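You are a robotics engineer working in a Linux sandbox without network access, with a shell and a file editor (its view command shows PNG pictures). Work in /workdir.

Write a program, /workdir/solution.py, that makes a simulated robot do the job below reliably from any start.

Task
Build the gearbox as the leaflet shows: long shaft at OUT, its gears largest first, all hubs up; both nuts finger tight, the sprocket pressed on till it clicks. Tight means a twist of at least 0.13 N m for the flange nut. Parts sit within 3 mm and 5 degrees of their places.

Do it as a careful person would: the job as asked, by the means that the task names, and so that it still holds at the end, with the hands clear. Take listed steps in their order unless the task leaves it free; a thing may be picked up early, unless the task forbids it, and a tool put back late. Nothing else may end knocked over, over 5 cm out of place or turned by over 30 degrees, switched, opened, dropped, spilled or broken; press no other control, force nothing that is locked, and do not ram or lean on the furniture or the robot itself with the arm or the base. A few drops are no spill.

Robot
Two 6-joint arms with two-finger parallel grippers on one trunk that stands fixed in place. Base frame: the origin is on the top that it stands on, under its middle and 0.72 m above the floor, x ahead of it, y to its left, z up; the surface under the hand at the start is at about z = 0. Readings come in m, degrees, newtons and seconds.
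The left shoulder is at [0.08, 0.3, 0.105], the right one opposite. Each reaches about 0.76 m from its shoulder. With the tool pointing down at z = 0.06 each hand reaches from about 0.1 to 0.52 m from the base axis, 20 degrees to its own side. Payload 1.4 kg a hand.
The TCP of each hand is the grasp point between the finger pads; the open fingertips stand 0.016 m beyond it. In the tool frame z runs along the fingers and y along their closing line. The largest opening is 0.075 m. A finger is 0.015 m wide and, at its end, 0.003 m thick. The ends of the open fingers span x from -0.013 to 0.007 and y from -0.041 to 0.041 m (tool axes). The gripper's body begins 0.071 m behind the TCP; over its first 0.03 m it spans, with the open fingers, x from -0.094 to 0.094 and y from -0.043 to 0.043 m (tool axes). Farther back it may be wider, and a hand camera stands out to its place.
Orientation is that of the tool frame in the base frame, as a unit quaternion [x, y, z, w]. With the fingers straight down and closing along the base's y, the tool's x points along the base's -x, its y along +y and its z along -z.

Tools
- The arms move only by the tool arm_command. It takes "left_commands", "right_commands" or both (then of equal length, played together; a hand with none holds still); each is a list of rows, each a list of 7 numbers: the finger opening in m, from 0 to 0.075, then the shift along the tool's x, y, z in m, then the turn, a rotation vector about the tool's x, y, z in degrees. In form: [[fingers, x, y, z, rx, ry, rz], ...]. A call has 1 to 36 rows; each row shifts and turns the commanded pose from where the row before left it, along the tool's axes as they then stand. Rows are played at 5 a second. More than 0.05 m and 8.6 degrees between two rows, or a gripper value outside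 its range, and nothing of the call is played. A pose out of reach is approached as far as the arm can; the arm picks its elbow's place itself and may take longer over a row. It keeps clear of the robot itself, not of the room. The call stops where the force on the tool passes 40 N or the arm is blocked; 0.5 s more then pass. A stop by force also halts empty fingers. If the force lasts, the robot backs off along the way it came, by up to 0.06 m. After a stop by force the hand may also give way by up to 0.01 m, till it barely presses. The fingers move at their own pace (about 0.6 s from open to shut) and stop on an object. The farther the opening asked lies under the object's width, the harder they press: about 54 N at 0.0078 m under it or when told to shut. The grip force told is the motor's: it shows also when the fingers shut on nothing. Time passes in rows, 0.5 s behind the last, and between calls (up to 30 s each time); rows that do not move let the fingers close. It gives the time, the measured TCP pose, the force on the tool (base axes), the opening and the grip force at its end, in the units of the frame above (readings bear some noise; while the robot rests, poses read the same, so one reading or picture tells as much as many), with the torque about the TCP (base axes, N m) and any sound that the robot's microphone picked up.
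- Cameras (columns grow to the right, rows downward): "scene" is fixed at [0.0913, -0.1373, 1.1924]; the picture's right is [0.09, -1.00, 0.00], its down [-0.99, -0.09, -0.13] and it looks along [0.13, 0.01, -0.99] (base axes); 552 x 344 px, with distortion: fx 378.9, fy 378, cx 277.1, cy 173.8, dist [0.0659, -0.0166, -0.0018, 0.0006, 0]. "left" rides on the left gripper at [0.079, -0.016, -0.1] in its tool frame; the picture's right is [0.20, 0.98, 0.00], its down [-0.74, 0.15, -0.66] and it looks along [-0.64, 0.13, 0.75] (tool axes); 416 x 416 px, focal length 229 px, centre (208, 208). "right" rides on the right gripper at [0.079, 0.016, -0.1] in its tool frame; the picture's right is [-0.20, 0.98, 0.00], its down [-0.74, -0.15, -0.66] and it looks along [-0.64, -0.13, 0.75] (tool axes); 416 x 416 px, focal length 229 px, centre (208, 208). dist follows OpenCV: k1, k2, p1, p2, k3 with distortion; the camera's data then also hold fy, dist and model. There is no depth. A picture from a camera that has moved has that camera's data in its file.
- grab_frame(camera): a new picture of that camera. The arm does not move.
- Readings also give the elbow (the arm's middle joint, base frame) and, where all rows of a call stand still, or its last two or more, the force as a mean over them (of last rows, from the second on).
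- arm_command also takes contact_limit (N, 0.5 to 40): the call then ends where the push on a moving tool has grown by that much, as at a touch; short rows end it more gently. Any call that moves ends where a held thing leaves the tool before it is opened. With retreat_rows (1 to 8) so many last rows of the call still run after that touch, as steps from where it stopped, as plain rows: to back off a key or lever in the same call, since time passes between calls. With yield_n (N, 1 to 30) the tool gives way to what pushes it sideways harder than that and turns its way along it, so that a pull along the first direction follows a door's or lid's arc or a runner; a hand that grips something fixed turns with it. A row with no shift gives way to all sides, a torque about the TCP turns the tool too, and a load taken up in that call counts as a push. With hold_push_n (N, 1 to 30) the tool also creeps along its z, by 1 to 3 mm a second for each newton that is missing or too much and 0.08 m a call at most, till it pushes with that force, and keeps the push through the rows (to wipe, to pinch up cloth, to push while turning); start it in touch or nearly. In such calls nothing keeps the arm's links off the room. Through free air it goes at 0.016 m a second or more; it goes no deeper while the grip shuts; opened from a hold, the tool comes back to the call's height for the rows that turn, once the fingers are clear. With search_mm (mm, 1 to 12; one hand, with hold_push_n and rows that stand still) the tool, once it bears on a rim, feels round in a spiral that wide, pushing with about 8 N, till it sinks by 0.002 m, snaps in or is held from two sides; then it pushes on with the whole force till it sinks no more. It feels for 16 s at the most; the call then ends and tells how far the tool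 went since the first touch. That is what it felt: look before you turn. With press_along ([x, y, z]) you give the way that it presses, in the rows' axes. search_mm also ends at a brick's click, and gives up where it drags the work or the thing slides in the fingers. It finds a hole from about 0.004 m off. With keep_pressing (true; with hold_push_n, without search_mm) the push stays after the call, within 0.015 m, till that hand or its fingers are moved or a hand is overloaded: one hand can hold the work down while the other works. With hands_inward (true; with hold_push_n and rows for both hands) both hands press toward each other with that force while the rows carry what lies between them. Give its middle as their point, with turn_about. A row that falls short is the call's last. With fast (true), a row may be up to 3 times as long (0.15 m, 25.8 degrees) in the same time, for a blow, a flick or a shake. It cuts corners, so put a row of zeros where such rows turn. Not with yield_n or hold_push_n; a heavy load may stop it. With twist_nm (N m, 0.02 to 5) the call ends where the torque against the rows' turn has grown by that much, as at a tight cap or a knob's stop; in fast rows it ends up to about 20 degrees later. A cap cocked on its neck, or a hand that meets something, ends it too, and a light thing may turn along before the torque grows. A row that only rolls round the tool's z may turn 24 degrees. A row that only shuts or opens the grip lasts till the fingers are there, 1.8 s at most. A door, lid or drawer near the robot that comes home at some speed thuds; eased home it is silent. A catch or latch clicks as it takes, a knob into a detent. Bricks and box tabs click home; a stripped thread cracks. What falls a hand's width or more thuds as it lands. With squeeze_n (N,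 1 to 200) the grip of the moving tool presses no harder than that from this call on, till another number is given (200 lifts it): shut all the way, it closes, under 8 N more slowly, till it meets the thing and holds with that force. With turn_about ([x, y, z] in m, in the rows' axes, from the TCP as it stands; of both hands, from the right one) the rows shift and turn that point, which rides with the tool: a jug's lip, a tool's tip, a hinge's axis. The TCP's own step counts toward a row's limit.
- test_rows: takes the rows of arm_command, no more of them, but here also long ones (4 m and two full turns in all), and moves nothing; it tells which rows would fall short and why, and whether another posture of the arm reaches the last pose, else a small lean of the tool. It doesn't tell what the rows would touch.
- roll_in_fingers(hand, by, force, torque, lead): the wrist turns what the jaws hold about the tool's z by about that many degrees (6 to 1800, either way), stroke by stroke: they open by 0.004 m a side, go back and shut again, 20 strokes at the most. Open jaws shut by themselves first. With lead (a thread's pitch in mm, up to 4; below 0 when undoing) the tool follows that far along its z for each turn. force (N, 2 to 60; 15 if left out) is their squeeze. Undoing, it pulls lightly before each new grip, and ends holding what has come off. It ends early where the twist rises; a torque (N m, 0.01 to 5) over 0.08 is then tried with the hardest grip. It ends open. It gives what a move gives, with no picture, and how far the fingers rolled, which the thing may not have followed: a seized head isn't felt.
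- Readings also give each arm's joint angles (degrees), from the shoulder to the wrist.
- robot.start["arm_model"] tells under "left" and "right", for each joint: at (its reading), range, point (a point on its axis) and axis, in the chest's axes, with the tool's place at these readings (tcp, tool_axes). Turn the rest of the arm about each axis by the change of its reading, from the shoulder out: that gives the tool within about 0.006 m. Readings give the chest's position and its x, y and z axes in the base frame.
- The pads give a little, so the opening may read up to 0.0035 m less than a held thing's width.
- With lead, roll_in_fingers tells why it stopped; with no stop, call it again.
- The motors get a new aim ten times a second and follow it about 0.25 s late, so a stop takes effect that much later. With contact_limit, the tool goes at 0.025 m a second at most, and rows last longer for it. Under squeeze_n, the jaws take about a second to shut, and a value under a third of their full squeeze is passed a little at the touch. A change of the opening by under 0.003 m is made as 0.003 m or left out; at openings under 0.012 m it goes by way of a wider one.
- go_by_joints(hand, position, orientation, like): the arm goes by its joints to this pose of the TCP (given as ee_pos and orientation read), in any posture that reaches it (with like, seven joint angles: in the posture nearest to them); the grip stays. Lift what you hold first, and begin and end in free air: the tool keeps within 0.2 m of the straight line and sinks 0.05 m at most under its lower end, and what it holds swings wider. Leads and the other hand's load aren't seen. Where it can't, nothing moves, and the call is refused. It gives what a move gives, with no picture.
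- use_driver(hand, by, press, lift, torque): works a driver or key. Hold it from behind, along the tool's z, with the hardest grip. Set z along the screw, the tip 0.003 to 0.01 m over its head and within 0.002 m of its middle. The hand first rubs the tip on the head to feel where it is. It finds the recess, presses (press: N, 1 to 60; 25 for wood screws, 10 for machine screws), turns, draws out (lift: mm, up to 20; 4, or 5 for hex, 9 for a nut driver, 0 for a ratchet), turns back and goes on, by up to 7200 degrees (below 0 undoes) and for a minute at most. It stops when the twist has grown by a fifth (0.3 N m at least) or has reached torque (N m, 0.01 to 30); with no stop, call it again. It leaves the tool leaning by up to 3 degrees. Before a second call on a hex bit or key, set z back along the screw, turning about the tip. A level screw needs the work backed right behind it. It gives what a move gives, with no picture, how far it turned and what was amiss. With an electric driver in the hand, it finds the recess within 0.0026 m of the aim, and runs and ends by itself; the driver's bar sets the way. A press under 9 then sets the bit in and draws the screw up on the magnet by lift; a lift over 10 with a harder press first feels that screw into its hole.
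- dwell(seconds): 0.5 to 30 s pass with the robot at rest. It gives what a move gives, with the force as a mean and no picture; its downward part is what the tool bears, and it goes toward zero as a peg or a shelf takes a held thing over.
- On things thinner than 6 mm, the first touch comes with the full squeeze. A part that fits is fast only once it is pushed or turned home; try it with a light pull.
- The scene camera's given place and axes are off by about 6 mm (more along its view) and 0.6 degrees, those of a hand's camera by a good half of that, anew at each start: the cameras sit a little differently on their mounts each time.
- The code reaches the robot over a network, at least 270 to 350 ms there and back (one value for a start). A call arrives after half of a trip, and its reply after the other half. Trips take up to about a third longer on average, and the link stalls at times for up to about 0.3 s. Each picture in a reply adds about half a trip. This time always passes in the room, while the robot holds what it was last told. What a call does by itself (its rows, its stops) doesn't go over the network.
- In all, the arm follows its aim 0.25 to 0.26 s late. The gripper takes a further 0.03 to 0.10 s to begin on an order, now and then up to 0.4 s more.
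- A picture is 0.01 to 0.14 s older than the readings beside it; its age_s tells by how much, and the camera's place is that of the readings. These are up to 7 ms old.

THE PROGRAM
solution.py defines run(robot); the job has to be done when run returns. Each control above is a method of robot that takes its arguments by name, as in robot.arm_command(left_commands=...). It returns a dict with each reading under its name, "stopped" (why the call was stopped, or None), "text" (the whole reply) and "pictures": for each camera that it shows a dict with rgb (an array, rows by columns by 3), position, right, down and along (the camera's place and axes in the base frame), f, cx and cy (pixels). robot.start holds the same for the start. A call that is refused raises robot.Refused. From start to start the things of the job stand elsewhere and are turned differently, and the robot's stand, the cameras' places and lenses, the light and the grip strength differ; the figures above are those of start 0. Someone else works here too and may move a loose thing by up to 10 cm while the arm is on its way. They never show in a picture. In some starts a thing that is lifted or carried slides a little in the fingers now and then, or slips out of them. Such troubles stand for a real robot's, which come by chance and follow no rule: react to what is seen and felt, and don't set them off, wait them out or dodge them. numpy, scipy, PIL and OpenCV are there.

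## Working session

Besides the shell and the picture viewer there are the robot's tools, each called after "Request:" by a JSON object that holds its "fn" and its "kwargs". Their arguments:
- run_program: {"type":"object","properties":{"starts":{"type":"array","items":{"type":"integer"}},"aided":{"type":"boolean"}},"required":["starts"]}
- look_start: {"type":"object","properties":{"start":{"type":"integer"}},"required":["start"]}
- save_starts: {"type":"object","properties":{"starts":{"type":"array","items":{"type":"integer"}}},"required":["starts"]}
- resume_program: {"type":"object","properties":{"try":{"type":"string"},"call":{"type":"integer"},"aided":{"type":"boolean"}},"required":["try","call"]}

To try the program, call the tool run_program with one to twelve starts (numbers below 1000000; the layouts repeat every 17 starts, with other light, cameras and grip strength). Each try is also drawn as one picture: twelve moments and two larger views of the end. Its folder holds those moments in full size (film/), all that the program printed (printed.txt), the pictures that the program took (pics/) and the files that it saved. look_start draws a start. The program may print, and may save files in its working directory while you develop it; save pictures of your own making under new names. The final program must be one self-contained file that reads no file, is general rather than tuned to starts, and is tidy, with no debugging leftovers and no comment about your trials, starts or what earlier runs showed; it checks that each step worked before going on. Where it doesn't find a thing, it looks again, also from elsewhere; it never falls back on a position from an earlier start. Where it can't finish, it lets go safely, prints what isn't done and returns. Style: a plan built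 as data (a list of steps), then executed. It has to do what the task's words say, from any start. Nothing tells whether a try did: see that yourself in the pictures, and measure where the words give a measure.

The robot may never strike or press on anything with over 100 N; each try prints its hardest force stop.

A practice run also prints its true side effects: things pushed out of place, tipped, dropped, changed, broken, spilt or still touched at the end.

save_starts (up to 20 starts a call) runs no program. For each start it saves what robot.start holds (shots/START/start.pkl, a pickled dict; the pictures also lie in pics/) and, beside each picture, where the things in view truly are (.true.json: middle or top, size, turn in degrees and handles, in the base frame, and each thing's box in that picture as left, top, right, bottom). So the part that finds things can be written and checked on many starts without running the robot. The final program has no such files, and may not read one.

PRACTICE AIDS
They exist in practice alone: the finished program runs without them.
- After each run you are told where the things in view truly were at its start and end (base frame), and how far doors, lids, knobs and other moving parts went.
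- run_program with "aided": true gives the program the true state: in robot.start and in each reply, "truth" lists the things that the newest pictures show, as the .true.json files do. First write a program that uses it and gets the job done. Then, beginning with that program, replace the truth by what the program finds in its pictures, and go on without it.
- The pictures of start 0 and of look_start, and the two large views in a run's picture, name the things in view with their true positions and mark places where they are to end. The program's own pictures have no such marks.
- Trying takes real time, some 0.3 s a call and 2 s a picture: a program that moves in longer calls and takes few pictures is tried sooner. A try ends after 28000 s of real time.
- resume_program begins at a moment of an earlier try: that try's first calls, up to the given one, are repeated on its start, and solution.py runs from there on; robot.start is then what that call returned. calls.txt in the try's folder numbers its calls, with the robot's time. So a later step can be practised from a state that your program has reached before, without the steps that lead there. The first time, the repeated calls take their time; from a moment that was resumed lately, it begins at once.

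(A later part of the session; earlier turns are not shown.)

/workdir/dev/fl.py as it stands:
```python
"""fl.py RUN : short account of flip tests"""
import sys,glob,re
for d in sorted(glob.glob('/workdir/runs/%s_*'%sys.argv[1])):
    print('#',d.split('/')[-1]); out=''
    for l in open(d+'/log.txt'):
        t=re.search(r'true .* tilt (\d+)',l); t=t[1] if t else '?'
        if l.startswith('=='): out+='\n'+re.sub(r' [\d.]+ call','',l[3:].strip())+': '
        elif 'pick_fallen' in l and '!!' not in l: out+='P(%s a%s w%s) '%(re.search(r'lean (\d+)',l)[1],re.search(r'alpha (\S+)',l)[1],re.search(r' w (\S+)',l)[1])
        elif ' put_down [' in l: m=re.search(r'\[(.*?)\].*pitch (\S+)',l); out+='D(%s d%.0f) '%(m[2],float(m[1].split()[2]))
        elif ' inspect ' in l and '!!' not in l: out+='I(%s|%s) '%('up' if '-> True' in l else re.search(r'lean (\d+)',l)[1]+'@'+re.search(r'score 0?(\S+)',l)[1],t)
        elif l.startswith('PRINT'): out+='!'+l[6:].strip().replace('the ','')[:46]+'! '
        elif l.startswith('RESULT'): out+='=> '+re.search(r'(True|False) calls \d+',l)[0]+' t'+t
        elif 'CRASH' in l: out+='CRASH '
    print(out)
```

```bash
cd /workdir; cat src/h_handling.py
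```

```text
# ------------------------------------------------------------------ handling

@dataclass(frozen=True)
class Grip:
    """The fingertips' height over a part's foot, its width there, and the turn between its pairs of flats.

    sway scales how far pictures may change the held part's lean; on a small part they hardly show it.
    """
    tip: float
    width: float
    period: float = 0.0
    sway: float = 1.0

    def doubt(self, sigmas):
        return sigmas * [self.sway, self.sway, 1, 1, 1, 1]

    def fits(self, width):
        return -4.5 * MM < width - self.width < 1.5 * MM


GRIPS = {"bearing": Grip(5.5 * MM, 35 * MM), "long shaft": Grip(60 * MM, 15 * MM), "short shaft": Grip(40 * MM, 15 * MM),
         "bridge": Grip(2 * MM, 38 * MM, np.pi), "nut": Grip(5.5 * MM, 15 * MM, 60 * DEG, 0.25), "sprocket": Grip(6.5 * MM, 27 * MM),
         **{name: Grip(12 * MM, 26 * MM) for name in TEETH}}
TILTS = np.r_[0:46:5, -6:-43:-6] * DEG
ALL_ROUND = np.arange(0, 360, 15) * DEG
WIDE_SPARE, SPARE, CLOSE_FIT, EMPTY = np.array([24, 16, 8, 6]) * MM
WAY_OUT, HIGHEST_DROP = (0.015, 0.035, 0.06), 0.048
ATTITUDES = list(itertools.product(np.arange(-24, 25, 12) * DEG, np.arange(-40, 69, 4) * DEG, np.array([0, 90, -90]) * DEG, (0, 3 * MM, 6 * MM)))
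DIP, SLIDE_FORCE = 3 * MM, 4.5
FRESH_GRIP = np.array([0.7 * DEG, 1.5 * DEG, 0.7 * DEG, MM, 0.4 * MM, MM])


def grasp_pose(kind, foot, yaw, tilt):
    """The tool's pose on an upright part with its foot there."""
    axes = tool_axes(yaw, tilt)
    return frame(axes, foot + (GRIPS[kind].tip + TIP_BEYOND * np.cos(tilt) + TIP_HALF * abs(np.sin(tilt))) * Z - axes @ PINCH)


def poke_pose(arm, point, attitude):
    """The tool's pose with the shut fingertips at a point; an attitude is a turn, tilt and roll, and how far they stop short."""
    yaw, tilt, roll, short = attitude
    outward = heading(point - arm.foot)
    axes = tool_axes(outward + yaw, tilt) @ turn(roll * Z)
    return frame(axes, point - short * level(outward) - axes @ FINGERTIP)


def shortfall(pose, hull):
    """How far the hand must be raised to stay just clear of the bench."""
    return max(MM - (carry(pose, hull[:, :3])[:, 2] - 1.25 * hull[:, 3]).min(), 0)


def backed(pose, distance):
    return shifted(pose, -distance * pose[:3, 2])


def tilt_cost(tilt):
    return 1.5 * tilt + 5 * max(tilt - 25 * DEG, 0) if tilt >= 0 else 0.5 - 3 * tilt


def yaw_of(tool):
    return heading(tool[:3, 1]) - np.pi / 2


def tilt_against(local):
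    """The tool's tilt that has a thing upright, given the thing's pose in the tool's frame."""
    return np.arctan2(-local[0, 2], -local[2, 2])


@dataclass(frozen=True)
class Grasp:
    cost: float
    arm: Arm
    yaw: float
    tilt: float


@dataclass(frozen=True)
class Berth:
    """Where a part is taken or left: its foot, the straight way up from there, and the tool's possible headings."""
    foot: np.ndarray
    rise: float
    yaws: np.ndarray
    spare: float = SPARE
    sunk: float = 0.0
    tilts: tuple = (-np.pi, np.pi)


class Handler(Scout):
    """Picks parts up, puts them down, and slides them within reach."""

    def __init__(self, robot):
        super().__init__(robot)
        self.failures = []

    def misgiving(self, arm, point, yaw):
        """A cost for coming at a point the way that has failed there."""
        return sum(3 * np.exp(-(wrap(yaw - way) / (30 * DEG)) ** 2) for who, where, way in self.failures
                   if who is arm and length(where - point) < 0.02)

    def berth_of(self, thing):
        period = GRIPS[thing.kind].period
        across = heading(thing.pose[:3, 0]) + np.pi / 2
        yaws = across + np.arange(0, 2 * np.pi - 0.01, period) if period else ALL_ROUND
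        return Berth(thing.position, 0.025, yaws)

    def best_grasp(self, arm, thing, berth, tilt):
        """The best heading of the tool at a berth, or None."""
        if not berth.tilts[0] <= tilt <= berth.tilts[1]:
            return None
        hull, solids = hull_balls(arm.side, GRIPS[thing.kind].width + berth.spare), self.solids(thing)
        outward, best = heading(berth.foot - arm.linkage.base), None
        for yaw in sorted(berth.yaws, key=lambda yaw: abs(wrap(yaw - outward))):
            pose = grasp_pose(thing.kind, berth.foot, yaw, tilt)
            cost = 0.6 * abs(wrap(yaw - outward)) + tilt_cost(tilt) + self.misgiving(arm, berth.foot, yaw)
            slack = min(arm.slack(pose), arm.slack(shifted(pose, berth.rise * Z)))
            if slack < 2 * DEG or best and cost > best.cost:
                continue
            column = self.column(arm, shifted(pose, berth.rise * Z), 0.16)
            if column is None:
                continue
            gap = self.clearance(arm, pose, hull, solids) + berth.sunk
            if gap > 0.002:
                gap = min(gap, *(self.clearance(arm, above, hull, solids) for above in column[::2]))
            cost += max(0.018 - gap, 0) ** 2 / 0.008 ** 2 + max(6 * DEG - slack, 0) / (4 * DEG)
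            if gap > 0.002 and (not best or cost < best.cost):
                best = Grasp(cost, arm, yaw, tilt)
        return best

    def best_pair(self, arm, thing, source, target):
        """The cheapest grasp at one berth and its counterpart at the other, or None."""
        pairs = []
        for tilt in TILTS:
            leave = self.best_grasp(arm, thing, target, tilt)
            take = leave and self.best_grasp(arm, thing, source, tilt)
            if take:
                pairs.append((take, leave))
        return min(pairs, key=lambda pair: pair[0].cost + pair[1].cost, default=None)

    def pick(self, thing, grasp):
        arm, grip = grasp.arm, GRIPS[thing.kind]
        offset = grasp.yaw - heading(thing.pose[:3, 0])

        def goal(height=0.0):
            yaw = heading(thing.pose[:3, 0]) + offset if grip.period else grasp.yaw
            return shifted(grasp_pose(thing.kind, thing.position, yaw, grasp.tilt), height * Z)

        self.park(self.other(arm))
        self.failures.append((arm, thing.position, grasp.yaw))
        arm.opening = grip.width + SPARE
        clear = thing.shape.tall - grip.tip
        self.travel(arm, arm.lifted(goal(), goal(clear + 0.055)[2, 3]))
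        self.belief.loosen(thing.slot, ON_TABLE * [0, 0, 1, 1, 1, 0])
        self.confirm(arm, thing)
        arm.settle(arm.lifted(goal(), goal(clear + 0.008)[2, 3]), 1.5 * MM, 2)
        self.confirm(arm, thing, hidden=True)
        arm.settle(goal(), 1.2 * MM, 5)
        arm.set_opening(0)
        misjudged = not grip.fits(arm.width)
        if misjudged:  # too wide means that the tips met a flange, too narrow that they slid off the top
            thing.local = shifted(thing.local, (4 if arm.width > grip.width else -3) * MM * Z)
            arm.set_opening(grip.width + SPARE)
            arm.settle(goal(), MM, 5)
        self.close_on(arm, thing)
        self.belief.loosen(thing.slot, sigmas_of(0, 0, 0, 2.5 * misjudged))
        self.failures.pop()

    def confirm(self, arm, thing, hidden=False):
        """Makes sure that a part is still there, and notes where neighbours have got to."""
        believed, there = thing.position, self.look(arm, thing)[0]
        thing.known = there = hidden if there is None else there
        if not there or any(self.seen.get(part) is False and not part.parent for part in self.parts):
            self.discover(arm)
        if not thing.known:
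            self.misplace(thing)
        if not thing.known or not there and length(thing.position - believed) > 8 * MM:
            raise Trouble(f"the {thing.kind} is not where it was")

    def shut_on(self, arm, thing, fits):
        if arm.opening:
            arm.set_opening(0)
        if not fits(arm.width):
            if thing.dropped:
                self.misplace(thing)
            raise Trouble(f"the fingers did not close on the {thing.kind} as they should")
        arm.held = thing

    def close_on(self, arm, thing):
        """Grips an upright part, which centres it between the fingers and turns its flats to them."""
        grip = GRIPS[thing.kind]
        self.shut_on(arm, thing, grip.fits)
        yaw, own = yaw_of(arm.pose), heading(thing.pose[:3, 0])
        own -= wrap(own + np.pi / 2 - yaw, grip.period) if grip.period else 0
        pinch = carry(arm.pose, PINCH)
        foot = thing.position - level(yaw + np.pi / 2) * ((thing.position - pinch) @ level(yaw + np.pi / 2))
        thing.put(arm, inverse(arm.pose) @ upright(foot, own), grip.doubt(FRESH_GRIP))

    def holding(self, arm, foot, yaw):
        """The tool's pose that has the held part upright with its foot there."""
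        pose = inverse(arm.held.local)
        return upright(foot, yaw - yaw_of(pose)) @ pose

    def pitched(self, arm, pitch):
        """The tool's pose that has the held part pitched about the closing line, just touching the bench at the origin."""
        pose, shape = frame(turn(pitch * Y)) @ self.holding(arm, 0 * Z, 0), arm.held.shape
        part = pose @ arm.held.local
        return shifted(pose, -shape.middle(part) * [1, 1, 0] - carry(part, shape.rims)[:, 2].min() * Z)

    def let_go(self, arm, parent, local, sigmas, opening=None):
        thing, arm.held = arm.held, None
        arm.set_opening(opening or GRIPS[thing.kind].width + CLOSE_FIT)
        thing.put(parent, local, sigmas)

    def free_spots(self, thing, arms):
        """Places on the table that these arms reach and that leave the most room round the thing."""
        own, solids = np.array(thing.shape.solids) * MM, self.solids(thing)
        balls = np.c_[carry(upright(0.005 * Z, heading(thing.pose[:3, 0])), own[:, :3] * [1, 1, 0]), own[:, 2]]
        spots = []
        for spot in itertools.product(np.arange(0.14, 0.48, 0.02), np.arange(-0.5, 0.51, 0.02), [0.0]):
            reaches = [length((spot - arm.linkage.base)[:2]) for arm in arms]
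            if min(reaches) > NEAREST and max(reaches) < 0.48 and self.leaflet_gaps(balls[:, :3] + spot).min() > 0.11:
                room = gaps(balls + [*spot, 0], solids)
                if room > 0.012:
                    spots.append((0.2 * max(max(reaches), 0.36) + max(0.24 - min(reaches), 0) - room + 0.02 * length(spot - thing.position), spot))
        roomy = [spot for _, spot in sorted(spots)]
        return spaced(roomy, 10) + spaced(sorted(roomy, key=lambda spot: length(spot - arms[-1].foot)), 6)

    def fetch(self, thing, arm, target):
        """Gets the thing into this arm's hand, by way of the table if it can't take it as the target needs."""
        for _ in range(6):
            source = self.berth_of(thing)
            direct = self.best_pair(arm, thing, source, target)
            cost, detour = total(direct) - 2.0, None
            for giver in self.arms if cost > 1.0 and not (direct and thing.shape.slender) else ():
                if all(self.best_grasp(giver, thing, source, tilt) is None for tilt in TILTS):
                    continue
                for spot in self.free_spots(thing, [arm, giver]):
                    stage = Berth(spot, 0.025, source.yaws)
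                    onward = self.best_pair(arm, thing, stage, target)
                    there = total(onward) < cost and self.best_pair(giver, thing, source, stage)
                    if there and total(onward) + total(there) / 2 < cost:
                        cost, detour = total(onward) + total(there) / 2, (spot, *there)
                        if total(onward) < 3.0:
                            break
            if detour:
                spot, take, leave = detour
                self.pick(thing, take)
                self.put_down(take.arm, upright(spot, leave.yaw))
                take.arm.follow([shifted(take.arm.pose, 0.025 * Z)])
            elif direct:
                self.pick(thing, direct[0])
                return direct[1]
            elif thing.shape.slender or not self.slide(thing):
                break
        raise Trouble(f"found no way to take the {thing.kind}")

    def slide_ends(self, arm, thing):
        """Where straight and free slides could end, the best place to take the thing from first."""
        own, solids, yaws, ends = thing.solids(), self.solids(thing), self.berth_of(thing).yaws, []
        for angle in heading(arm.foot - thing.position) + np.arange(0, 360, 18) * DEG:
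            for count in range(1, 11):
                shift = 0.02 * count * level(angle)
                balls, end = np.c_[own[:, :2] + shift[:2], np.full(len(own), 0.005), own[:, 2]], thing.position + shift
                if gaps(balls, solids) < 0.008 or (self.leaflet_gaps(balls[:, :3]) - balls[:, 3]).min() < 0.01:
                    break
                if count % 2 == 0:
                    grasps = (self.best_grasp(arm, thing, Berth(end, 0.025, yaws), tilt) for tilt in TILTS[2:10:2])
                    cost = min((grasp.cost for grasp in grasps if grasp), default=10 + 40 * length(end - arm.foot))
                    ends.append((cost + 10 * length(shift), end))
        return [end for _, end in sorted(ends, key=lambda entry: entry[0])]

    def slide_attitude(self, arm, thing, end):
        """The most upright attitude of the shut fingers that leaves room all the way, or None."""
        hull, solids = hull_balls(arm.side, 0), self.solids(thing)
        points = np.linspace(thing.position, end, 2 + int(length(end - thing.position) / 0.02)) + (thing.shape.tall - DIP) * Z

        def awkwardness(attitude):
            yaw, tilt, roll, short = attitude
            strain = 8 * max(4 * DEG - arm.slack(poke_pose(arm, points[0], attitude)), 0)
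            return abs(tilt - 15 * DEG) + abs(yaw) + short / MM * 5 * DEG + strain + self.misgiving(arm, thing.position, roll)

        for attitude in sorted(ATTITUDES, key=awkwardness):
            poses = [poke_pose(arm, point, attitude) for point in points]
            if all(arm.slack(pose) > 0.5 * DEG and self.clearance(arm, pose, hull, solids) > 0.005 for pose in poses):
                columns = [self.column(arm, pose, 0.16) for pose in (poses[0], poses[-1])]
                if all(columns) and all(self.clearance(arm, pose, hull, solids) > 0.005 for column in columns for pose in column):
                    return attitude
        return None

    def slide(self, thing):
        """Draws a part that can't be gripped nearer, with the fingertips in its bore; tells whether there was a way."""
        arm = min(self.arms, key=lambda arm: length(arm.foot - thing.position))
        ways = ((end, self.slide_attitude(arm, thing, end)) for end in self.slide_ends(arm, thing)[:25])
        end, attitude = next((way for way in ways if way[1]), (None, None))
        if not attitude:
            return False

        def over(foot, height):
            pose = poke_pose(arm, foot + (thing.shape.tall - DIP) * Z, attitude)
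            return arm.lifted(pose, pose[2, 3] + height) if height else pose

        self.park(self.other(arm))
        self.failures.append((arm, thing.position, attitude[2]))
        arm.opening = 0.0
        self.travel(arm, over(thing.position, 0.06))
        self.belief.loosen(thing.slot, ON_TABLE * [0, 0, 1, 1, 1, 0])
        for height in (0.025, 0.012):
            self.confirm(arm, thing, hidden=height < 0.02)
            arm.settle(over(thing.position, height), 2 * MM, 3)
        self.confirm(arm, thing, hidden=True)
        track = thing.position + np.outer(np.linspace(0, 1, 6 + int(length(end - thing.position) / 0.004)) ** 2, end - thing.position)
        poses = [arm.linkage.pushing(over(foot, 0), -SLIDE_FORCE * Z) for foot in track]
        arm.follow([over(track[0], 0), poses[0]], 4 * MM, 2)
        arm.follow(poses + [over(end, 0), over(end, 0.015), over(end, 0.06)], 0.01)
        thing.put(None, upright(end, heading(thing.pose[:3, 0])), sigmas_of(0.3, 5, 8, 0.3))
        self.confirm(arm, thing)
        return True

    def put_down(self, arm, place, pitch=0.0, spare=SPARE):
        """Sets the held part on the bench; one that is not upright there has to be found again."""
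        thing = arm.held

        def goal(height):
            return shifted(place @ self.pitched(arm, pitch), height * Z)

        self.travel(arm, arm.lifted(goal(0), goal(0.02)[2, 3]))
        for _ in range(1 + thing.shape.slender):
            self.look(arm, thing)
            arm.settle(goal(0.008), MM, 2)
        arm.follow([goal(height) for height in (0.003, 0, -0.002, -0.003)])
        rest = upright(thing.shape.middle(thing.pose) * [1, 1, 0], heading(thing.pose[:3, 0]))
        self.let_go(arm, None, rest, sigmas_of(0.3, 30 if thing.fallen else 3, 4, 0.3), arm.width + spare)
        thing.fallen, thing.known = False, abs(pitch) < 10 * DEG

    def room_behind(self, arm, pose, hull, solids):
        """The least clearance at a pose and on the way out from it, first along the fingers and then up."""
        poses = [pose] + [backed(pose, distance) for distance in WAY_OUT]
        column = min(map(arm.slack, poses)) > 2.5 * DEG and self.column(arm, poses[-1], 0.17)
        return min(self.clearance(arm, pose, hull, solids) for pose in poses + column[2::2]) if column else -np.inf

    def landings(self, arm, hull):
        """Places to let go of the held part at, with its pitch and the tool's pose there; the most upright come first.

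        A part is let go so that it topples onto its foot, or else as it would lie still; a gear does not stay on edge.
        A part that stays down points its foot outward.
        """
        thing, shape, shaft, options = arm.held, arm.held.shape, arm.held.shape.slender, []
        toppling = np.arctan2(shape.solids[0][2] * MM, shape.centre)
        leans = np.r_[np.arange(4 * DEG, (toppling + 4 * DEG) * (not shaft), 4 * DEG), shape.rests[1 + bool(shape.teeth):] + 2 * DEG]
        spots = self.free_spots(thing, [self.arm, arm]) + (self.free_spots(thing, [arm]) if arm is not self.arm else [])
        for pitch in np.r_[0, leans, -leans]:
            pose = self.pitched(arm, pitch)
            drop = shortfall(pose, hull)
            if pose[2, 2] < -0.2 and drop <= (0 if shaft and not pitch else HIGHEST_DROP):
                for (rank, spot), yaw in itertools.product(enumerate(spots), ALL_ROUND):
                    aside = wrap(yaw - heading(spot - arm.foot))
                    cost = 0.5 * abs(pitch) + 2 * np.clip(abs(pitch) - toppling + 12 * DEG, 0, 16 * DEG) + 7 * drop
                    cost += 0.01 * rank + 0.02 * abs(aside) + 0.15 * np.sin(pitch) * np.cos(aside)
                    place = upright(spot + drop * Z, yaw)
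                    options.append((cost, place, pitch, place @ pose))
        return [option[1:] for option in sorted(options, key=lambda option: option[0])]

    def set_aside(self, arm):
        """Puts what the hand holds, if anything, on a free spot of the bench, as nearly upright as the arm can turn it."""
        thing = arm.held
        if not thing:
            return
        hull, solids = hull_balls(arm.side, min(arm.width + WIDE_SPARE, OPEN)), self.solids(thing)
        body = np.c_[carry(thing.local, thing.shape.rims), np.full(len(thing.shape.rims), 0.011)]
        for place, pitch, pose in self.landings(arm, hull):
            if (arm.slack(pose) > 4 * DEG and self.column(arm, pose, 0.17)
                    and self.room_behind(arm, pose, np.vstack([hull, body]), solids) > 4 * MM):
                self.put_down(arm, place, pitch, WIDE_SPARE)
                arm.withdraw([backed(arm.pose, distance) for distance in WAY_OUT])
                return
        raise Trouble(f"found no place to put the {thing.kind} down")


def spaced(spots, count):
    """The first few spots that lie well apart."""
    chosen = []
    for spot in map(np.array, spots):
        if len(chosen) < count and all(length(spot - other) > 0.035 for other in chosen):
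            chosen.append(spot)
    return chosen


def total(pair):
    return pair[0].cost + pair[1].cost if pair else np.inf
```

```bash
cd /workdir; cat src/h_rescue.py src/j_plan.py
```

```text
# -------------------------------------------------------------- fallen parts

LIFTS, PULL, LIGHT_PULL = np.array([0, 2.5, 5, 6.5]) * MM, 36 * MM, 20


def holds_on(thing):
    """The tool's poses in a part's own frame, each with a cost and the part's width there.

    A hub is taken where it is in reach, else the body; a shaft is stood up most easily by its upper end.
    """
    shape = thing.shape
    (_, _, radius, foot, top), hub = shape.solids[0], shape.solids[-1]
    stations = [(max((foot + top) / 2, 3), 0)] + [(top - 30, -12 * DEG)] * shape.slender
    for spin, tilt in itertools.product(ALL_ROUND, np.arange(-180, 180, 4) * DEG):
        if hub[2] < radius and -50 * DEG < tilt < 95 * DEG:
            yield abs(tilt), grasp_pose(thing.kind, 0 * Z, spin, tilt), GRIPS[thing.kind].width
        else:
            axes = tool_axes(spin, tilt)
            yield from ((abs(tilt) + cost, frame(axes, height * MM * Z - axes @ PINCH), 2 * radius * MM) for height, cost in stations)


def squeeze_cost(gap):
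    return 60 * max(4 * MM - gap, 0) + 250 * max(-gap, 0) if gap > -3 * MM else np.inf


class Rescuer(Handler):
    """Picks up a part that lies any way up."""

    def fallen_grasp(self, thing):
        """The arm, hold and opening that point the fingers most nearly toward the part's foot; in a tight spot they may brush past."""
        solids = np.vstack([self.solids(thing), np.c_[carry(self.housing.pose, FINE_SOLIDS[:, :3] * [1, 1, 0])[:, :2], FINE_SOLIDS[:, 2:]]])
        options, best, least = [], None, np.inf
        for cost, hold, width in holds_on(thing):
            pose = thing.pose @ hold
            options += [(cost + abs(pose[2, 1]) + self.misgiving(arm, thing.position, yaw_of(pose)) / 6 + 0.05 * (arm is not self.arm),
                         arm, pose, width) for arm in self.arms if pose[2, 2] < -0.55 and abs(pose[2, 1]) < 0.55]
        for cost, arm, pose, width in sorted(options, key=lambda option: option[0]):
            for spare, lift in itertools.product((WIDE_SPARE, CLOSE_FIT, 5 * MM), LIFTS) if cost < least and arm.slack(pose) > 0 else ():
                opening = min(width + spare, OPEN)
                hull = hull_balls(arm.side, opening)
                rise = max(shortfall(pose, hull), lift)
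                raised, price = shifted(pose, rise * Z), cost + 50 * rise + 200 * max(rise - 3.5 * MM, 0) + 20 * (WIDE_SPARE - spare)
                if rise < max(lift, 3.5 * MM) + 0.1 * MM and price + squeeze_cost(self.clearance(arm, raised, hull, solids)) < least:
                    closing = np.vstack([hull_balls(arm.side, gap) for gap in np.arange(width, opening, 5 * MM)])
                    price += squeeze_cost(min(self.room_behind(arm, raised, hull, solids), self.clearance(arm, raised, closing, solids)))
                    if price < least:
                        best, least = (arm, inverse(thing.pose) @ raised, opening), price
        return best

    def pick_fallen(self, thing):
        """Takes the part; gives the arm that holds it."""
        grasp = self.fallen_grasp(thing)
        if not grasp:
            self.misplace(thing)
            raise Trouble(f"found no way to take the fallen {thing.kind}")
        arm, hold, opening = grasp
        axes, hull = (thing.pose @ hold)[:3, :3], hull_balls(arm.side, opening)

        def goal(distance=0.0):
            pose = frame(axes, carry(thing.pose @ hold, PINCH) - axes @ PINCH)
            return backed(shifted(pose, shortfall(pose, hull) * Z), distance)

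        self.park(self.other(arm))
        self.failures.append((arm, thing.position, yaw_of(goal())))
        arm.opening = opening
        self.travel(arm, goal(WAY_OUT[-1]))
        self.confirm(arm, thing, hidden=True)
        arm.settle(goal(0.03), 1.5 * MM, 2)
        if self.look(arm, thing)[0] is False and thing.kind != "nut":  # the outline of a fallen nut is too unsure to go by
            self.misplace(thing)
            raise Trouble(f"the {thing.kind} is not where it was")
        arm.settle(goal(), 1.2 * MM, 5)
        self.shut_on(arm, thing, lambda width: width > (2.5 * SHAFT_RADIUS * MM if thing.shape.teeth else EMPTY))
        seen, gripped = inverse(arm.pose) @ thing.pose, arm.pose
        stop = arm.play(arm.rows([shifted(gripped, PULL * Z)], 5 * MM) + arm.still(2), contact_limit=LIGHT_PULL)
        if stop or arm.pose[2, 3] < gripped[2, 3] + PULL / 4:
            arm.held = None
            self.misplace(thing)
            raise Trouble(f"what was taken for the {thing.kind} does not come up")
        self.failures.pop()
        axes = tool_axes(0, tilt_against(seen)).T
        thing.put(arm, frame(axes, thing.shape.middle(seen) * [1, 0, 1] - axes[:, 2] * thing.shape.tall / 2), sigmas_of(3, 3, 1.5, 1.5))
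        return arm


# ---------------------------------------------------------------------- plan

@dataclass(frozen=True)
class Step:
    """A part, the place of its foot in the housing (mm), how it is fitted, and how that is checked and finished."""
    kind: str
    y: float
    z: float
    fit: Callable
    finish: Callable

    def __str__(self):
        return self.kind + {0: "", 1: " on the IN side", -1: " on the OUT side"}[np.sign(self.y)]


GEAR_PAIRS = [("small red gear", "large red gear"), ("small yellow gear", "large yellow gear"),
              ("large blue gear", "small blue gear"), ("large green gear", "small green gear")]
PLAN = [
    Step("bearing", OUT, SEAT_FLOOR, Builder.fit_bearing, Builder.level_bearing),
    Step("bearing", IN, SEAT_FLOOR, Builder.fit_bearing, Builder.level_bearing),
    Step("short shaft", IN, SHAFT_FOOT, Builder.fit_shaft, Builder.check_shaft),
    Step("long shaft", OUT, SHAFT_FOOT, Builder.fit_shaft, Builder.check_shaft),
    *(Step(kind, y, GEAR_FOOT + tier * GEAR_TALL, Builder.fit_gear, Builder.mesh_gear)
      for tier, pair in enumerate(GEAR_PAIRS) for kind, y in zip(pair, (IN, OUT))),
    Step("bridge", 0, POST_TOP, Builder.fit_bridge, Builder.level_bridge),
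    Step("nut", POST_Y, NUT_FOOT, Builder.fit_nut, Builder.tighten_nut),
    Step("nut", -POST_Y, NUT_FOOT, Builder.fit_nut, Builder.tighten_nut),
    Step("sprocket", OUT, SPROCKET_FOOT, Builder.fit_sprocket, Builder.click_sprocket),
]


class Job(Builder):
    """Goes through the plan, and tries a step again where it fails."""

    ATTEMPTS = 20

    def __init__(self, robot):
        super().__init__(robot)
        self.fitted = []

    def choose(self, kind):
        """The part of a kind that is under way, has gone astray, or else is nearest."""
        def rank(part):
            astray = part.fallen or not part.known and part.position.any()
            return not part.parent, not astray, not part.known, length(part.position - self.arm.foot)

        return min((part for part in self.parts if part.kind == kind and part not in self.fitted), key=rank)

    def recover(self, part, step):
        """Finds a lost part and stands a fallen one up, unless it has fallen into its place."""
        searches = 0
        for _ in range(12):
            off = length((part.position - self.place(step.y, 0))[:2])
            if part.fallen and not part.leaning and off < (3.5 if part.known else 8) * MM:
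                part.put(self.housing, inverse(self.housing.pose) @ part.pose, sigmas_of(2, 10, 1, 4))
                part.fallen = False
            elif not part.known and searches < 3:
                self.search(part)
                searches, part.dropped = (0, part.dropped) if part.known else (searches + 1, True)
            elif not part.known:
                raise Lost(f"found no {part.kind}")
            elif part.fallen:
                self.set_aside(self.pick_fallen(part))
            else:
                return
        raise Trouble(f"the {part.kind} does not stay upright")

    def draw_back(self, arm):
        """Lifts the hand clear, and notes a part that has left the fingers; one that is caught is let go."""
        def lift():
            return arm.withdraw((self.column(arm, arm.eased(), 0.17) or [])[1:])

        arm.play(arm.still(2))
        part = arm.held
        if part and arm.width > EMPTY and lift():
            return
        if part:
            part.put(None, part.pose, ON_TABLE)
            arm.held, part.known, part.dropped, part.fallen = None, False, True, True
        arm.set_opening(max(arm.opening, min(arm.width + CLOSE_FIT, OPEN)))
        lift()

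    def carry_out(self, step):
        for attempt in range(self.ATTEMPTS):
            try:
                for arm in self.arms if attempt else ():
                    self.draw_back(arm)
                    self.set_aside(arm)
                part = self.choose(step.kind)
                self.recover(part, step)
                if part.parent is not self.housing:
                    step.fit(self, part, step.y, step.z)
                step.finish(self, part, step.y, step.z)
                return self.fitted.append(part)
            except SETBACKS as trouble:
                print(f"{step}: {trouble}")
        raise Lost(f"gave up on the {step}")

    def clear_away(self):
        """Puts down what is still held and takes the hands away from the work."""
        for arm in self.rests:
            try:
                self.draw_back(arm)
                self.set_aside(arm)
                self.park(arm)
            except (*SETBACKS, self.robot.Refused) as trouble:
                print(trouble)


def run(robot):
    job = Job(robot)
    try:
        job.survey()
        for step in PLAN:
            job.carry_out(step)
    except (*SETBACKS, Lost, robot.Refused) as trouble:
        print(trouble)
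    job.clear_away()
    left = PLAN[len(job.fitted):]
    print("Not done: " + ", ".join(map(str, left)) if left else "The gearbox is built.")
```

```bash
cd /workdir; cat src/i_assembly.py
```

```text
# ------------------------------------------------------------------ assembly

IN, OUT = SEAT_Y, -SEAT_Y
SHAFT_FOOT, GEAR_FOOT, SPROCKET_FOOT, NUT_FOOT = 14, 31, 123.5, 121.5
SLIDE, SHAFT_SLIDE = sigmas_of(1.5, 1.5, 0.7, 1.0), sigmas_of(1.5, 1.5, 1.0, 3.0)
NUT_SWING = GRIPS["nut"].width + 12 * MM
THREAD_START, PITCH, STROKE, FINGER_TIGHT = 130, 1.5, 60 * DEG, 0.25


def tip_pose(point, yaw, tilt):
    """The tool's pose with the tips of the shut fingers on a point."""
    axes = tool_axes(yaw, tilt)
    return frame(axes, point + (TIP_BEYOND * np.cos(tilt) + TIP_HALF * np.sin(tilt)) * Z - axes @ PINCH)


class Builder(Rescuer):
    """Fits the parts, with the arm that stands nearer to the housing."""

    grasp = None

    def place(self, y, z):
        return carry(self.housing.pose, np.array([0, y, z]) * MM)

    def height(self, thing):
        return (thing.position[2] - self.housing.position[2]) / MM

    def frontal(self, y, z, rise=0.02, sunk=0.0):
        """A berth between the posts, which the tool reaches from the front."""
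        return Berth(self.place(y, z), rise, self.ahead + np.arange(-45, 46, 7.5) * DEG, CLOSE_FIT, sunk)

    # ----- moves that the steps share

    def take(self, part, berth):
        self.grasp = self.fetch(part, self.arm, berth)

    def held(self, y, z, turned=0.0):
        """The tool's pose that has the held part's foot at this place of the housing."""
        return self.holding(self.arm, self.place(y, z), self.grasp.yaw + turned)

    def over(self, y, z):
        return lambda rise: self.held(y, z + rise / MM)

    def over_shaft(self, shaft):
        return lambda rise: self.holding(self.arm, carry(shaft.pose, (shaft.shape.tall + 1.5 * MM) * Z) + rise * Z, self.grasp.yaw)

    def shaft_at(self, y):
        return self.named("long shaft" if y == OUT else "short shaft")

    def check_hold(self, *others):
        """Looks how the part now sits in the fingers, and whether what it goes onto is still there."""
        part = self.arm.held
        for doubt in (1, 3):
            self.belief.loosen(part.slot, doubt * GRIPS[part.kind].doubt(SHAFT_SLIDE if part.shape.slender else SLIDE))
            held, *standing = self.look(self.arm, part, *others)
            if held and False not in standing:
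                return
        raise Trouble("the shaft is not as it was fitted" if held else f"the {part.kind} is not in the fingers as it was taken")

    def line_up(self, held_at, *others):
        """Brings the held part just over its hole or pin; held_at(rise) is the tool's pose that high over it."""
        for _ in range(3):
            self.arm.settle(held_at(5 * MM), 0.8 * MM, 3)
            if not self.look(self.arm, self.arm.held, *others)[0]:
                self.check_hold(*others)
            if length((self.arm.held.position - (held_at(0) @ self.arm.held.local)[:3, 3])[:2]) < 0.7 * MM:
                break

    def approach(self, held_at, *others, over=0.018):
        arm = self.arm
        self.travel(arm, arm.lifted(held_at(0), held_at(over)[2, 3]))
        self.check_hold(*others)
        self.line_up(held_at, *others)

    def push(self, poses, step=2 * MM):
        """Aims through these poses, which the soft arm follows as far as it can; gives the held part's height."""
        self.arm.follow(poses, step, 2)
        return self.height(self.arm.held)

    def enter(self, held_at, *others, depth=2.5 * MM):
        """Starts the held part that deep into its hole or onto its pin, feeling round if it lands on the rim."""
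        def entered(poses, step):
            self.push(poses, step)
            return self.arm.held.position[2] < (held_at(-depth) @ self.arm.held.local)[2, 3]

        for _ in range(3):
            low = held_at(-depth - 5.5 * MM)
            spirals = ([shifted(low, radius * MM * level(1.05 * turns)) for turns, radius in enumerate(np.linspace(*radii, 19))]
                       for radii in ((1, 4.5), (4.5, 7.5)))
            if entered([held_at(-depth - 4.5 * MM)], 2 * MM) or any(entered(spiral + [low], 0.01) for spiral in spirals):
                return
            self.arm.follow([held_at(9 * MM)])
            self.check_hold(*others)
            self.line_up(held_at, *others)
        raise Trouble(f"the {self.arm.held.kind} does not go in")

    def release(self, y, z, sigmas, rise=0.03):
        """Eases off, opens and draws back."""
        arm = self.arm
        arm.follow([shifted(arm.pose, -MM * Z)])
        own = heading(arm.held.pose[:3, 0]) - self.ahead
        self.let_go(arm, self.housing, upright(np.array([0, y, z]) * MM, own), sigmas)
        arm.follow([arm.lifted(arm.pose, arm.pose[2, 3] + rise * share) for share in (0.5, 1)], 0.015)

    def lies_home(self, part, y, z, sigmas, within):
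        """Looks whether the part lies level at its place, from a second side if need be."""
        home = upright(np.array([0, y, z]) * MM, heading(part.local[:3, 0]))
        for stop in (None, (0.07, 0), (0.04, 30), (0.04, -30)):
            if stop is None or self.stand_before(self.arm, *stop):
                part.put(self.housing, home, sigmas)
                if self.look(self.arm, part)[0] and self.height(part) > z - 6:
                    break
        else:
            part.known, part.dropped = False, True
            raise Trouble(f"the {part.kind} is not at its place")
        if self.height(part) > z + within or lean_of(part.local) > 3.5 * DEG:
            return False
        part.put(self.housing, upright(home[:3, 3], heading(part.local[:3, 0])), sigmas_of(0.5, 2, 0.3, 0.3))
        return True

    def reach_in(self, pose):
        """Goes to a pose in the gearbox: straight from nearby, else from above."""
        if length((self.arm.pose - pose)[:2, 3]) > 0.035:
            self.travel(self.arm, self.arm.lifted(pose, pose[2, 3] + 0.02))
        self.arm.settle(pose, 1.2 * MM, 4)

    def grip_again(self, part, y):
        self.arm.opening = GRIPS[part.kind].width + CLOSE_FIT
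        self.reach_in(grasp_pose(part.kind, self.place(y, self.height(part)), self.grasp.yaw, self.grasp.tilt))
        self.close_on(self.arm, part)

    def press(self, point, depth):
        """Presses on a point with the tips of the shut fingers."""
        arm, pose = self.arm, tip_pose(point, self.grasp.yaw, self.grasp.tilt)
        arm.opening = 0.0
        self.reach_in(shifted(pose, 0.008 * Z))
        arm.follow([shifted(pose, -depth * Z)], 3 * MM, 2)
        arm.follow([arm.lifted(pose, pose[2, 3] + rise) for rise in (0.012, 0.03)], 0.015)
        arm.set_opening(0.045)

    # ----- the steps: each part is first fitted, then checked and brought fully home

    def fit_bearing(self, bearing, y, z):
        self.take(bearing, self.frontal(y, 21, sunk=0.008))
        self.approach(self.over(y, SEAT_TOP))
        self.enter(self.over(y, SEAT_TOP), depth=0.5 * MM)
        self.push([self.held(y, SEAT_TOP - 11)])
        self.release(y, z, sigmas_of(5, 0, 0.4, 2))

    def level_bearing(self, bearing, y, z):
        for depth in np.linspace(10, 22, 6) * MM:
            if self.lies_home(bearing, y, z, sigmas_of(5, 0, 0.4, 2), 1.7):
                return
            self.press(self.place(y, z + BEARING_TALL + 2) + 13.5 * MM * level(heading(-bearing.pose[:3, 2])), depth)
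        raise Trouble("the bearing does not lie flat in its seat")

    def fit_shaft(self, shaft, y, z):
        self.take(shaft, self.frontal(y, z))
        self.arm.follow([shifted(self.arm.pose, max(0.028 - shaft.position[2], 0) * Z)], 4 * MM)
        self.approach(self.over(y, SEAT_FLOOR + BEARING_TALL))
        self.enter(self.over(y, SEAT_FLOOR + BEARING_TALL))
        for sway in (0, 1, 2):
            home = self.held(y, z - 5.5)
            rocking = [twisted(home, np.r_[sway * DEG * level(angle), 0, 0, 0]) for angle in range(7 * bool(sway))]
            if self.push(rocking + [home]) < z + 3 + 2.5 * sway:
                return self.release(y, z, sigmas_of(0.5, 0, 0.3, 0.3), 0.07)
        raise Trouble(f"the {shaft.kind} does not go down into its bearing")

    def check_shaft(self, shaft, y, z):
        for _ in range(3):
            if self.lies_home(shaft, y, z, sigmas_of(1, 0, 0.4, 2), 2.5):
                return
            self.press(carry(shaft.pose, shaft.shape.tall * Z), 12 * MM)
        raise Trouble(f"the {shaft.kind} does not stand fully down in its bearing")

    def gear_berth(self, y, z):
        """The gear at IN comes first and may slide down the last bit; its partner at OUT is led into mesh."""
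        low = z + 6 if y == OUT else max(z + 6, 72)
        return self.frontal(y, low, self.shaft_at(y).shape.tall + (SHAFT_FOOT + 8 - low) * MM)

    def fit_gear(self, gear, y, z):
        shaft = self.shaft_at(y)
        self.take(gear, self.gear_berth(y, z))
        self.belief.loosen(shaft.slot, sigmas_of(0.3, 0, 0, 0))
        self.approach(self.over_shaft(shaft), shaft, over=0.03)
        self.enter(self.over_shaft(shaft), shaft)
        self.lower_gear(gear, y, z)

    def lower_gear(self, gear, y, z):
        """Pushes the gear down and lets go; where tooth meets tooth, lifts it and turns it by part of a tooth."""
        hull, solids = hull_balls(self.arm.side, GRIPS[gear.kind].width + CLOSE_FIT), self.solids(gear)
        low, tooth, last = self.gear_berth(y, z).foot[2] / MM, 2 * np.pi / gear.shape.teeth, 0
        while low > z + 7 and self.clearance(self.arm, self.held(y, low - 6), hull, solids) > 2 * MM:
            low -= 2
        self.arm.follow([self.held(y, low + 10)], 0.01, 0)
        for turned in np.array([0, 1 / 3, -1 / 3, 1 / 6, -1 / 6]) * tooth:
            lifting = [self.held(y, low + 9, last), self.held(y, low + 9, turned)] if turned else []
            if self.push(lifting + [self.held(y, low - 6, turned)], 4 * MM) < low + 0.5:
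                break
            last = turned
        self.release(y, z, sigmas_of(2, 0, 0.6, 4))

    def mesh_gear(self, gear, y, z):
        for _ in range(3):
            if self.lies_home(gear, y, z, sigmas_of(2, 0, 0.6, 4), 3.5):
                return
            self.grip_again(gear, y)
            self.lower_gear(gear, y, z)
        raise Trouble(f"the {gear.kind} does not come down to its place")

    def fit_bridge(self, bridge, y, z):
        arm, mouth = self.arm, SHAFT_FOOT + self.shaft_at(OUT).shape.tall / MM + 1.5
        self.take(bridge, Berth(self.place(y, z), 0.012, self.ahead + np.array([-90, 90]) * DEG, CLOSE_FIT, tilts=(0, 32 * DEG)))
        half_turns = round((heading(bridge.pose[:3, 0]) - yaw_of(arm.pose) + self.grasp.yaw - self.ahead) / np.pi)

        def held_at(rise):
            """Lengthwise over the studs, rolled about its length as far as the wrist needs up there."""
            along = level(self.ahead + np.pi / 2)
            goal = upright(self.place(y, mouth) + rise * Z, self.ahead + np.pi * half_turns)
            poses = [twisted(goal, np.r_[-along * roll, 0, 0, 0]) @ inverse(bridge.local) for roll in np.arange(0, 20, 0.5) * DEG]
            return next((pose for pose in poses if arm.slack(pose) > 1.5 * DEG), poses[-1])

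        self.approach(held_at, over=0.016)
        self.enter(held_at)
        for sway in (0, 1, 2):
            home = held_at((z - mouth - 5) * MM)
            rocking = [shifted(home, sway * MM * level(angle)) for angle in range(7 * bool(sway))]
            if self.push([held_at(-depth * MM) for depth in (12, 18, 24) if not sway] + rocking + [home], 3 * MM) < z + 2:
                break
        self.release(y, z, sigmas_of(1, 0.5, 0.6, 3), 0.02)

    def level_bridge(self, bridge, y, z):
        for _ in range(4):
            if self.lies_home(bridge, y, z, sigmas_of(1, 0.5, 0.6, 3), 2.5):
                return
            high = max((carry(bridge.pose, [0, end * 0.057, bridge.shape.tall]) for end in (1, -1)), key=lambda point: point[2])
            self.press(high, 12 * MM)
        raise Trouble("the bridge does not lie on the posts")

    def fit_nut(self, nut, y, z):
        """Sets the nut on its stud and gives it a first turn."""
        outward = heading(self.place(y, z) - self.arm.foot)
        self.take(nut, Berth(self.place(y, z + 4), 0.02, np.array([outward]), CLOSE_FIT, tilts=(12 * DEG, 28 * DEG)))
        self.approach(self.over(y, STUD_TOP))
        self.enter(self.over(y, STUD_TOP), depth=5 * MM)
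        self.push([self.held(y, THREAD_START - 3, -turned) for turned in np.linspace(0, STROKE, 9)], 0.04)
        self.check_hold()
        height, own = self.height(nut), heading(nut.pose[:3, 0]) - self.ahead
        if height > STUD_TOP - 3.5:
            raise Trouble("the nut does not go onto its stud")
        self.let_go(self.arm, self.housing, upright(np.array([0, y, max(height - 1, THREAD_START - 0.5)]) * MM, own), sigmas_of(1, 3, 0.5, 1), NUT_SWING)

    def stroke(self, nut, y, height):
        """Swings back, grips and turns; tells whether it had the nut, how far it turned and whether the twist ended it."""
        arm, middle = self.arm, self.grasp.yaw

        def arc(first, last, sink):
            yaws = np.linspace(first, last, 2 + int(abs(last - first) / (8 * DEG)))[1:]
            return [grasp_pose("nut", self.place(y, height - sink), yaw, self.grasp.tilt) for yaw in yaws]

        first = middle + STROKE + wrap(heading(nut.pose[:3, 0]) + np.pi / 2 - middle + 15 * DEG, 60 * DEG) - 15 * DEG
        rows = arm.rows(arc(middle + wrap(yaw_of(arm.pose) - middle), first, 0), 0.04) + arm.still()
        arm.opening = 0.0
        arm.play(rows + arm.still())
        gripped, before = abs(arm.width - GRIPS["nut"].width + MM) < 2 * MM, yaw_of(arm.pose)
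        stop = arm.play(arm.rows(arc(first, middle - STROKE, 1), 0.04) + arm.still(), twist_nm=FINGER_TIGHT)
        turned = wrap(before - yaw_of(arm.pose))
        arm.opening = NUT_SWING
        arm.play(arm.still())
        arm.learn_trail(0.5)
        height = max(height - PITCH * turned / (2 * np.pi), NUT_FOOT - 1)
        nut.put(self.housing, upright(np.array([0, y, height]) * MM, before - turned + np.pi / 2 - self.ahead),
                sigmas_of(1, 4 if gripped else 30, 0.5, 1))
        return gripped, turned, bool(stop)

    def tighten_nut(self, nut, y, z):
        """Turns the nut on, stroke by stroke, until two strokes running end early at the twist of finger tight."""
        arm, tight, missed = self.arm, 0, 0
        gripped = length(carry(arm.pose, PINCH) - nut.shape.middle(nut.pose)) < 0.012
        for count in range(45):
            if not gripped:
                arm.opening, about = NUT_SWING, grasp_pose("nut", nut.position, self.grasp.yaw, self.grasp.tilt)
                self.reach_in(shifted(about, 0.012 * Z))
                arm.settle(about)
            gripped, turned, stopped = self.stroke(nut, y, self.height(nut))
            if stopped or not gripped or count % 4 == 0:
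                missed = 0 if self.look(arm, nut)[0] or gripped else missed + 1
            if missed == 2:
                nut.known, nut.dropped = False, True
                raise Trouble("the nut is not on its stud")
            tight = tight + 1 if stopped and gripped and self.height(nut) < z + 2 and (not tight or turned < 30 * DEG) else 0
            if tight == 2:
                return arm.follow([arm.lifted(arm.pose, arm.pose[2, 3] + 0.03)], 0.015)
        raise Trouble("the nut does not come tight")

    def fit_sprocket(self, sprocket, y, z):
        shaft, outward = self.shaft_at(y), heading(self.place(y, z) - self.arm.foot)
        self.take(sprocket, Berth(self.place(y, z), 0.03, outward + np.arange(-30, 31, 15) * DEG, CLOSE_FIT))
        self.approach(self.over_shaft(shaft))
        self.arm.heard.clear()
        self.enter(self.over_shaft(shaft), depth=5 * MM)
        self.press_sprocket(y, z)

    def press_sprocket(self, y, z):
        """Presses the held sprocket straight down, ever harder, until it clicks; then lets go."""
        arm = self.arm
        self.push([self.held(y, z - 4)], 3 * MM)
        seated = self.held(y, self.height(arm.held))
        for force in range(8, 46, 4):
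            if arm.heard or arm.force[2] > 36 or arm.play(arm.rows([arm.linkage.pushing(seated, -force * Z)], 3 * MM) + arm.still(2)):
                break
        arm.follow([seated], 6 * MM)
        self.release(y, z, sigmas_of(1, 3, 0.5, 2))

    def click_sprocket(self, sprocket, y, z):
        for _ in range(3):
            if self.lies_home(sprocket, y, z, sigmas_of(1, 3, 0.5, 2), 4) and self.arm.heard:
                return
            self.grip_again(sprocket, y)
            self.press_sprocket(y, z)
        raise Trouble("the sprocket does not click")
```

```bash
cd /workdir; python dev/fl.py 040 | cut -c1-220 | head -120; cat dev/x17.py
```

```text
# 040_start21

sprocket 41: D(104 d15) I(172@.46|180) P(178 a137 w49.3) D(68 d44) I(up|0) => True calls 44 t0D(0 d0) 
nut 109: D(0 d0) 
nut 122: D(104 d32) I(up|0) => True calls 15 t0D(0 d0) 
large blue gear 162: D(98 d0) I(89@.40|90) !fingers did not close on large blue gear as th! I(up|0) => True calls 38 t0D(0 d0) 
small blue gear 226: !inject left arm was stopped: stopped in row 2 ! I(169@.55|180) P(178 a-134 w45.7) D(-72 d22) I(up|0) => True calls 38 t0D(0 d0) 
small red gear 285: D(92 d0) I(169@.49|180) !what was taken for small red gear does not com! I(170@.36|?) P(177 a-134 w38.2) D(-72 d25) I(168@.48|180) P(179 a-135 w38.3) D(-72 d28) I(167@.45|180) P(179 a-135 w38.3) !left
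small green gear 464: D(104 d21) I(168@.47|?) P(180 a137 w40.7) D(68 d44) I(up|?) => True calls 37 t?D(0 d0) 
# 040_start33

nut 60: D(98 d17) I(92@.30|101) P(106 a-68 w18.5) D(-24 d1) I(up|0) !nut is not where it was! I(up|0) => True calls 55 t0D(0 d0) 
nut 143: D(104 d33) I(124@.22|97) !nut is not where it was! I(26@.15|97) !nut is not where it was! I(71@.15|97) I(5@.14|97) I(29@.02|97) I(161@.08|97) I(0@.00|97) I(66@.16|97) I(150@.02|97) I(116@.08|97) I(0@.00|97) I(17
sprocket 444: D(92 d0) I(169@.45|180) P(179 a-136 w50.8) D(182 d0) I(171@.44|180) P(179 a-136 w51.1) D(-76 d16) I(up|0) => True calls 68 t0D(0 d0) 
large yellow gear 540: D(104 d11) I(90@.36|90) !right arm was stopped: stopped in row 3 (right! P(89 a-40 w24.8) D(0 d0) => True calls 48 t0D(0 d0) 
small blue gear 616: D(92 d0) I(92@.38|90) !fingers did not close on small blue gear as th! I(179@.39|180) P(177 a-133 w45.8) D(-64 d38) I(up|0) => True calls 66 t0D(0 d0) 
small red gear 709: D(92 d0) I(167@.43|180) P(179 a-135 w38.5) D(182 d0) I(164@.50|180) P(177 a-134 w37.8) D(-68 d33) I(up|0) => True calls 68 t1D(0 d0) 
# ---- flip tests: a part is laid upside down with the hand, then has to be stood up again
def upset(job, part, rng):
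    for tilt, arm in itertools.product(np.array([45, 40, -42, -36]) * DEG, job.arms):
        g = job.best_grasp(arm, part, job.berth_of(part), tilt)
        if not g or g.cost > 7: continue
        job.pick(part, g)
        hull, solids = hull_balls(arm.side, min(arm.width + WIDE_SPARE, OPEN)), job.solids(part)
        body = np.c_[carry(part.local, part.shape.rims), np.full(len(part.shape.rims), 0.011)]
        spots = job.free_spots(part, [job.arm, arm])[:8]; rng.shuffle(spots)
        for pitch, spot, yaw in itertools.product(np.sign(tilt) * np.array([104, 98, 92]) * DEG, spots, ALL_ROUND):
            pose = job.pitched(arm, pitch); drop = shortfall(pose, hull); place = upright(spot + drop * Z, yaw); pose = place @ pose
            if drop < .035 and arm.slack(pose) > 4 * DEG and job.column(arm, pose, 0.17) and job.room_behind(arm, pose, np.vstack([hull, body]), solids) > 4 * MM:
                job.put_down(arm, place, pitch, WIDE_SPARE); arm.withdraw([backed(arm.pose, d) for d in WAY_OUT]); part.dropped = True
                log('DROP', part.kind); return True
        job.set_aside(arm); return False
    log('NODROP', part.kind)
def run(robot):
    robot = Tap(robot); job = Job(robot); rng = np.random.default_rng(int(robot.start['left_ee_pos'][0] * 1e5))
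    try:
        job.survey()
        parts = [p for p in job.parts if p.known and p.kind not in ('long shaft', 'short shaft', 'bridge', 'bearing')]; rng.shuffle(parts); count = 0
        parts.sort(key=lambda p: 0 if p.kind in ('nut', 'sprocket') else 1 if 'small' in p.kind else 1.5 if rng.random() < .7 else .5)
        for part in parts:
            if count >= 6: break
            save(job, str(count)); log('==', part.kind, job.arm.reply['t'], 'call', robot.n)
            try:
                if not upset(job, part, rng): continue
            except Trouble as e: log('PRINT inject', e)
            count += 1; n0 = robot.n; ok = False
            for attempt in range(5):
                try:
                    [job.draw_back(a) for a in job.arms]
                    for arm in job.arms: job.set_aside(arm)
                    job.recover(part, PLAN[0]); job.pick(part, min(filter(None, (job.best_grasp(a, part, job.berth_of(part), t) for a in job.arms for t in TILTS)), key=lambda g: g.cost))
                    ok = True; break
                except SETBACKS as e: log('PRINT', e)
                except Lost as e: log('PRINT', e); break
            log('RESULT', part.kind, ok, 'calls', robot.n - n0, mm(part.position), tr(job, part))
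            for a in job.arms: job.draw_back(a); job.set_aside(a)
    finally: pickle.dump(SHOTS, open('shots.pkl', 'wb'))
```

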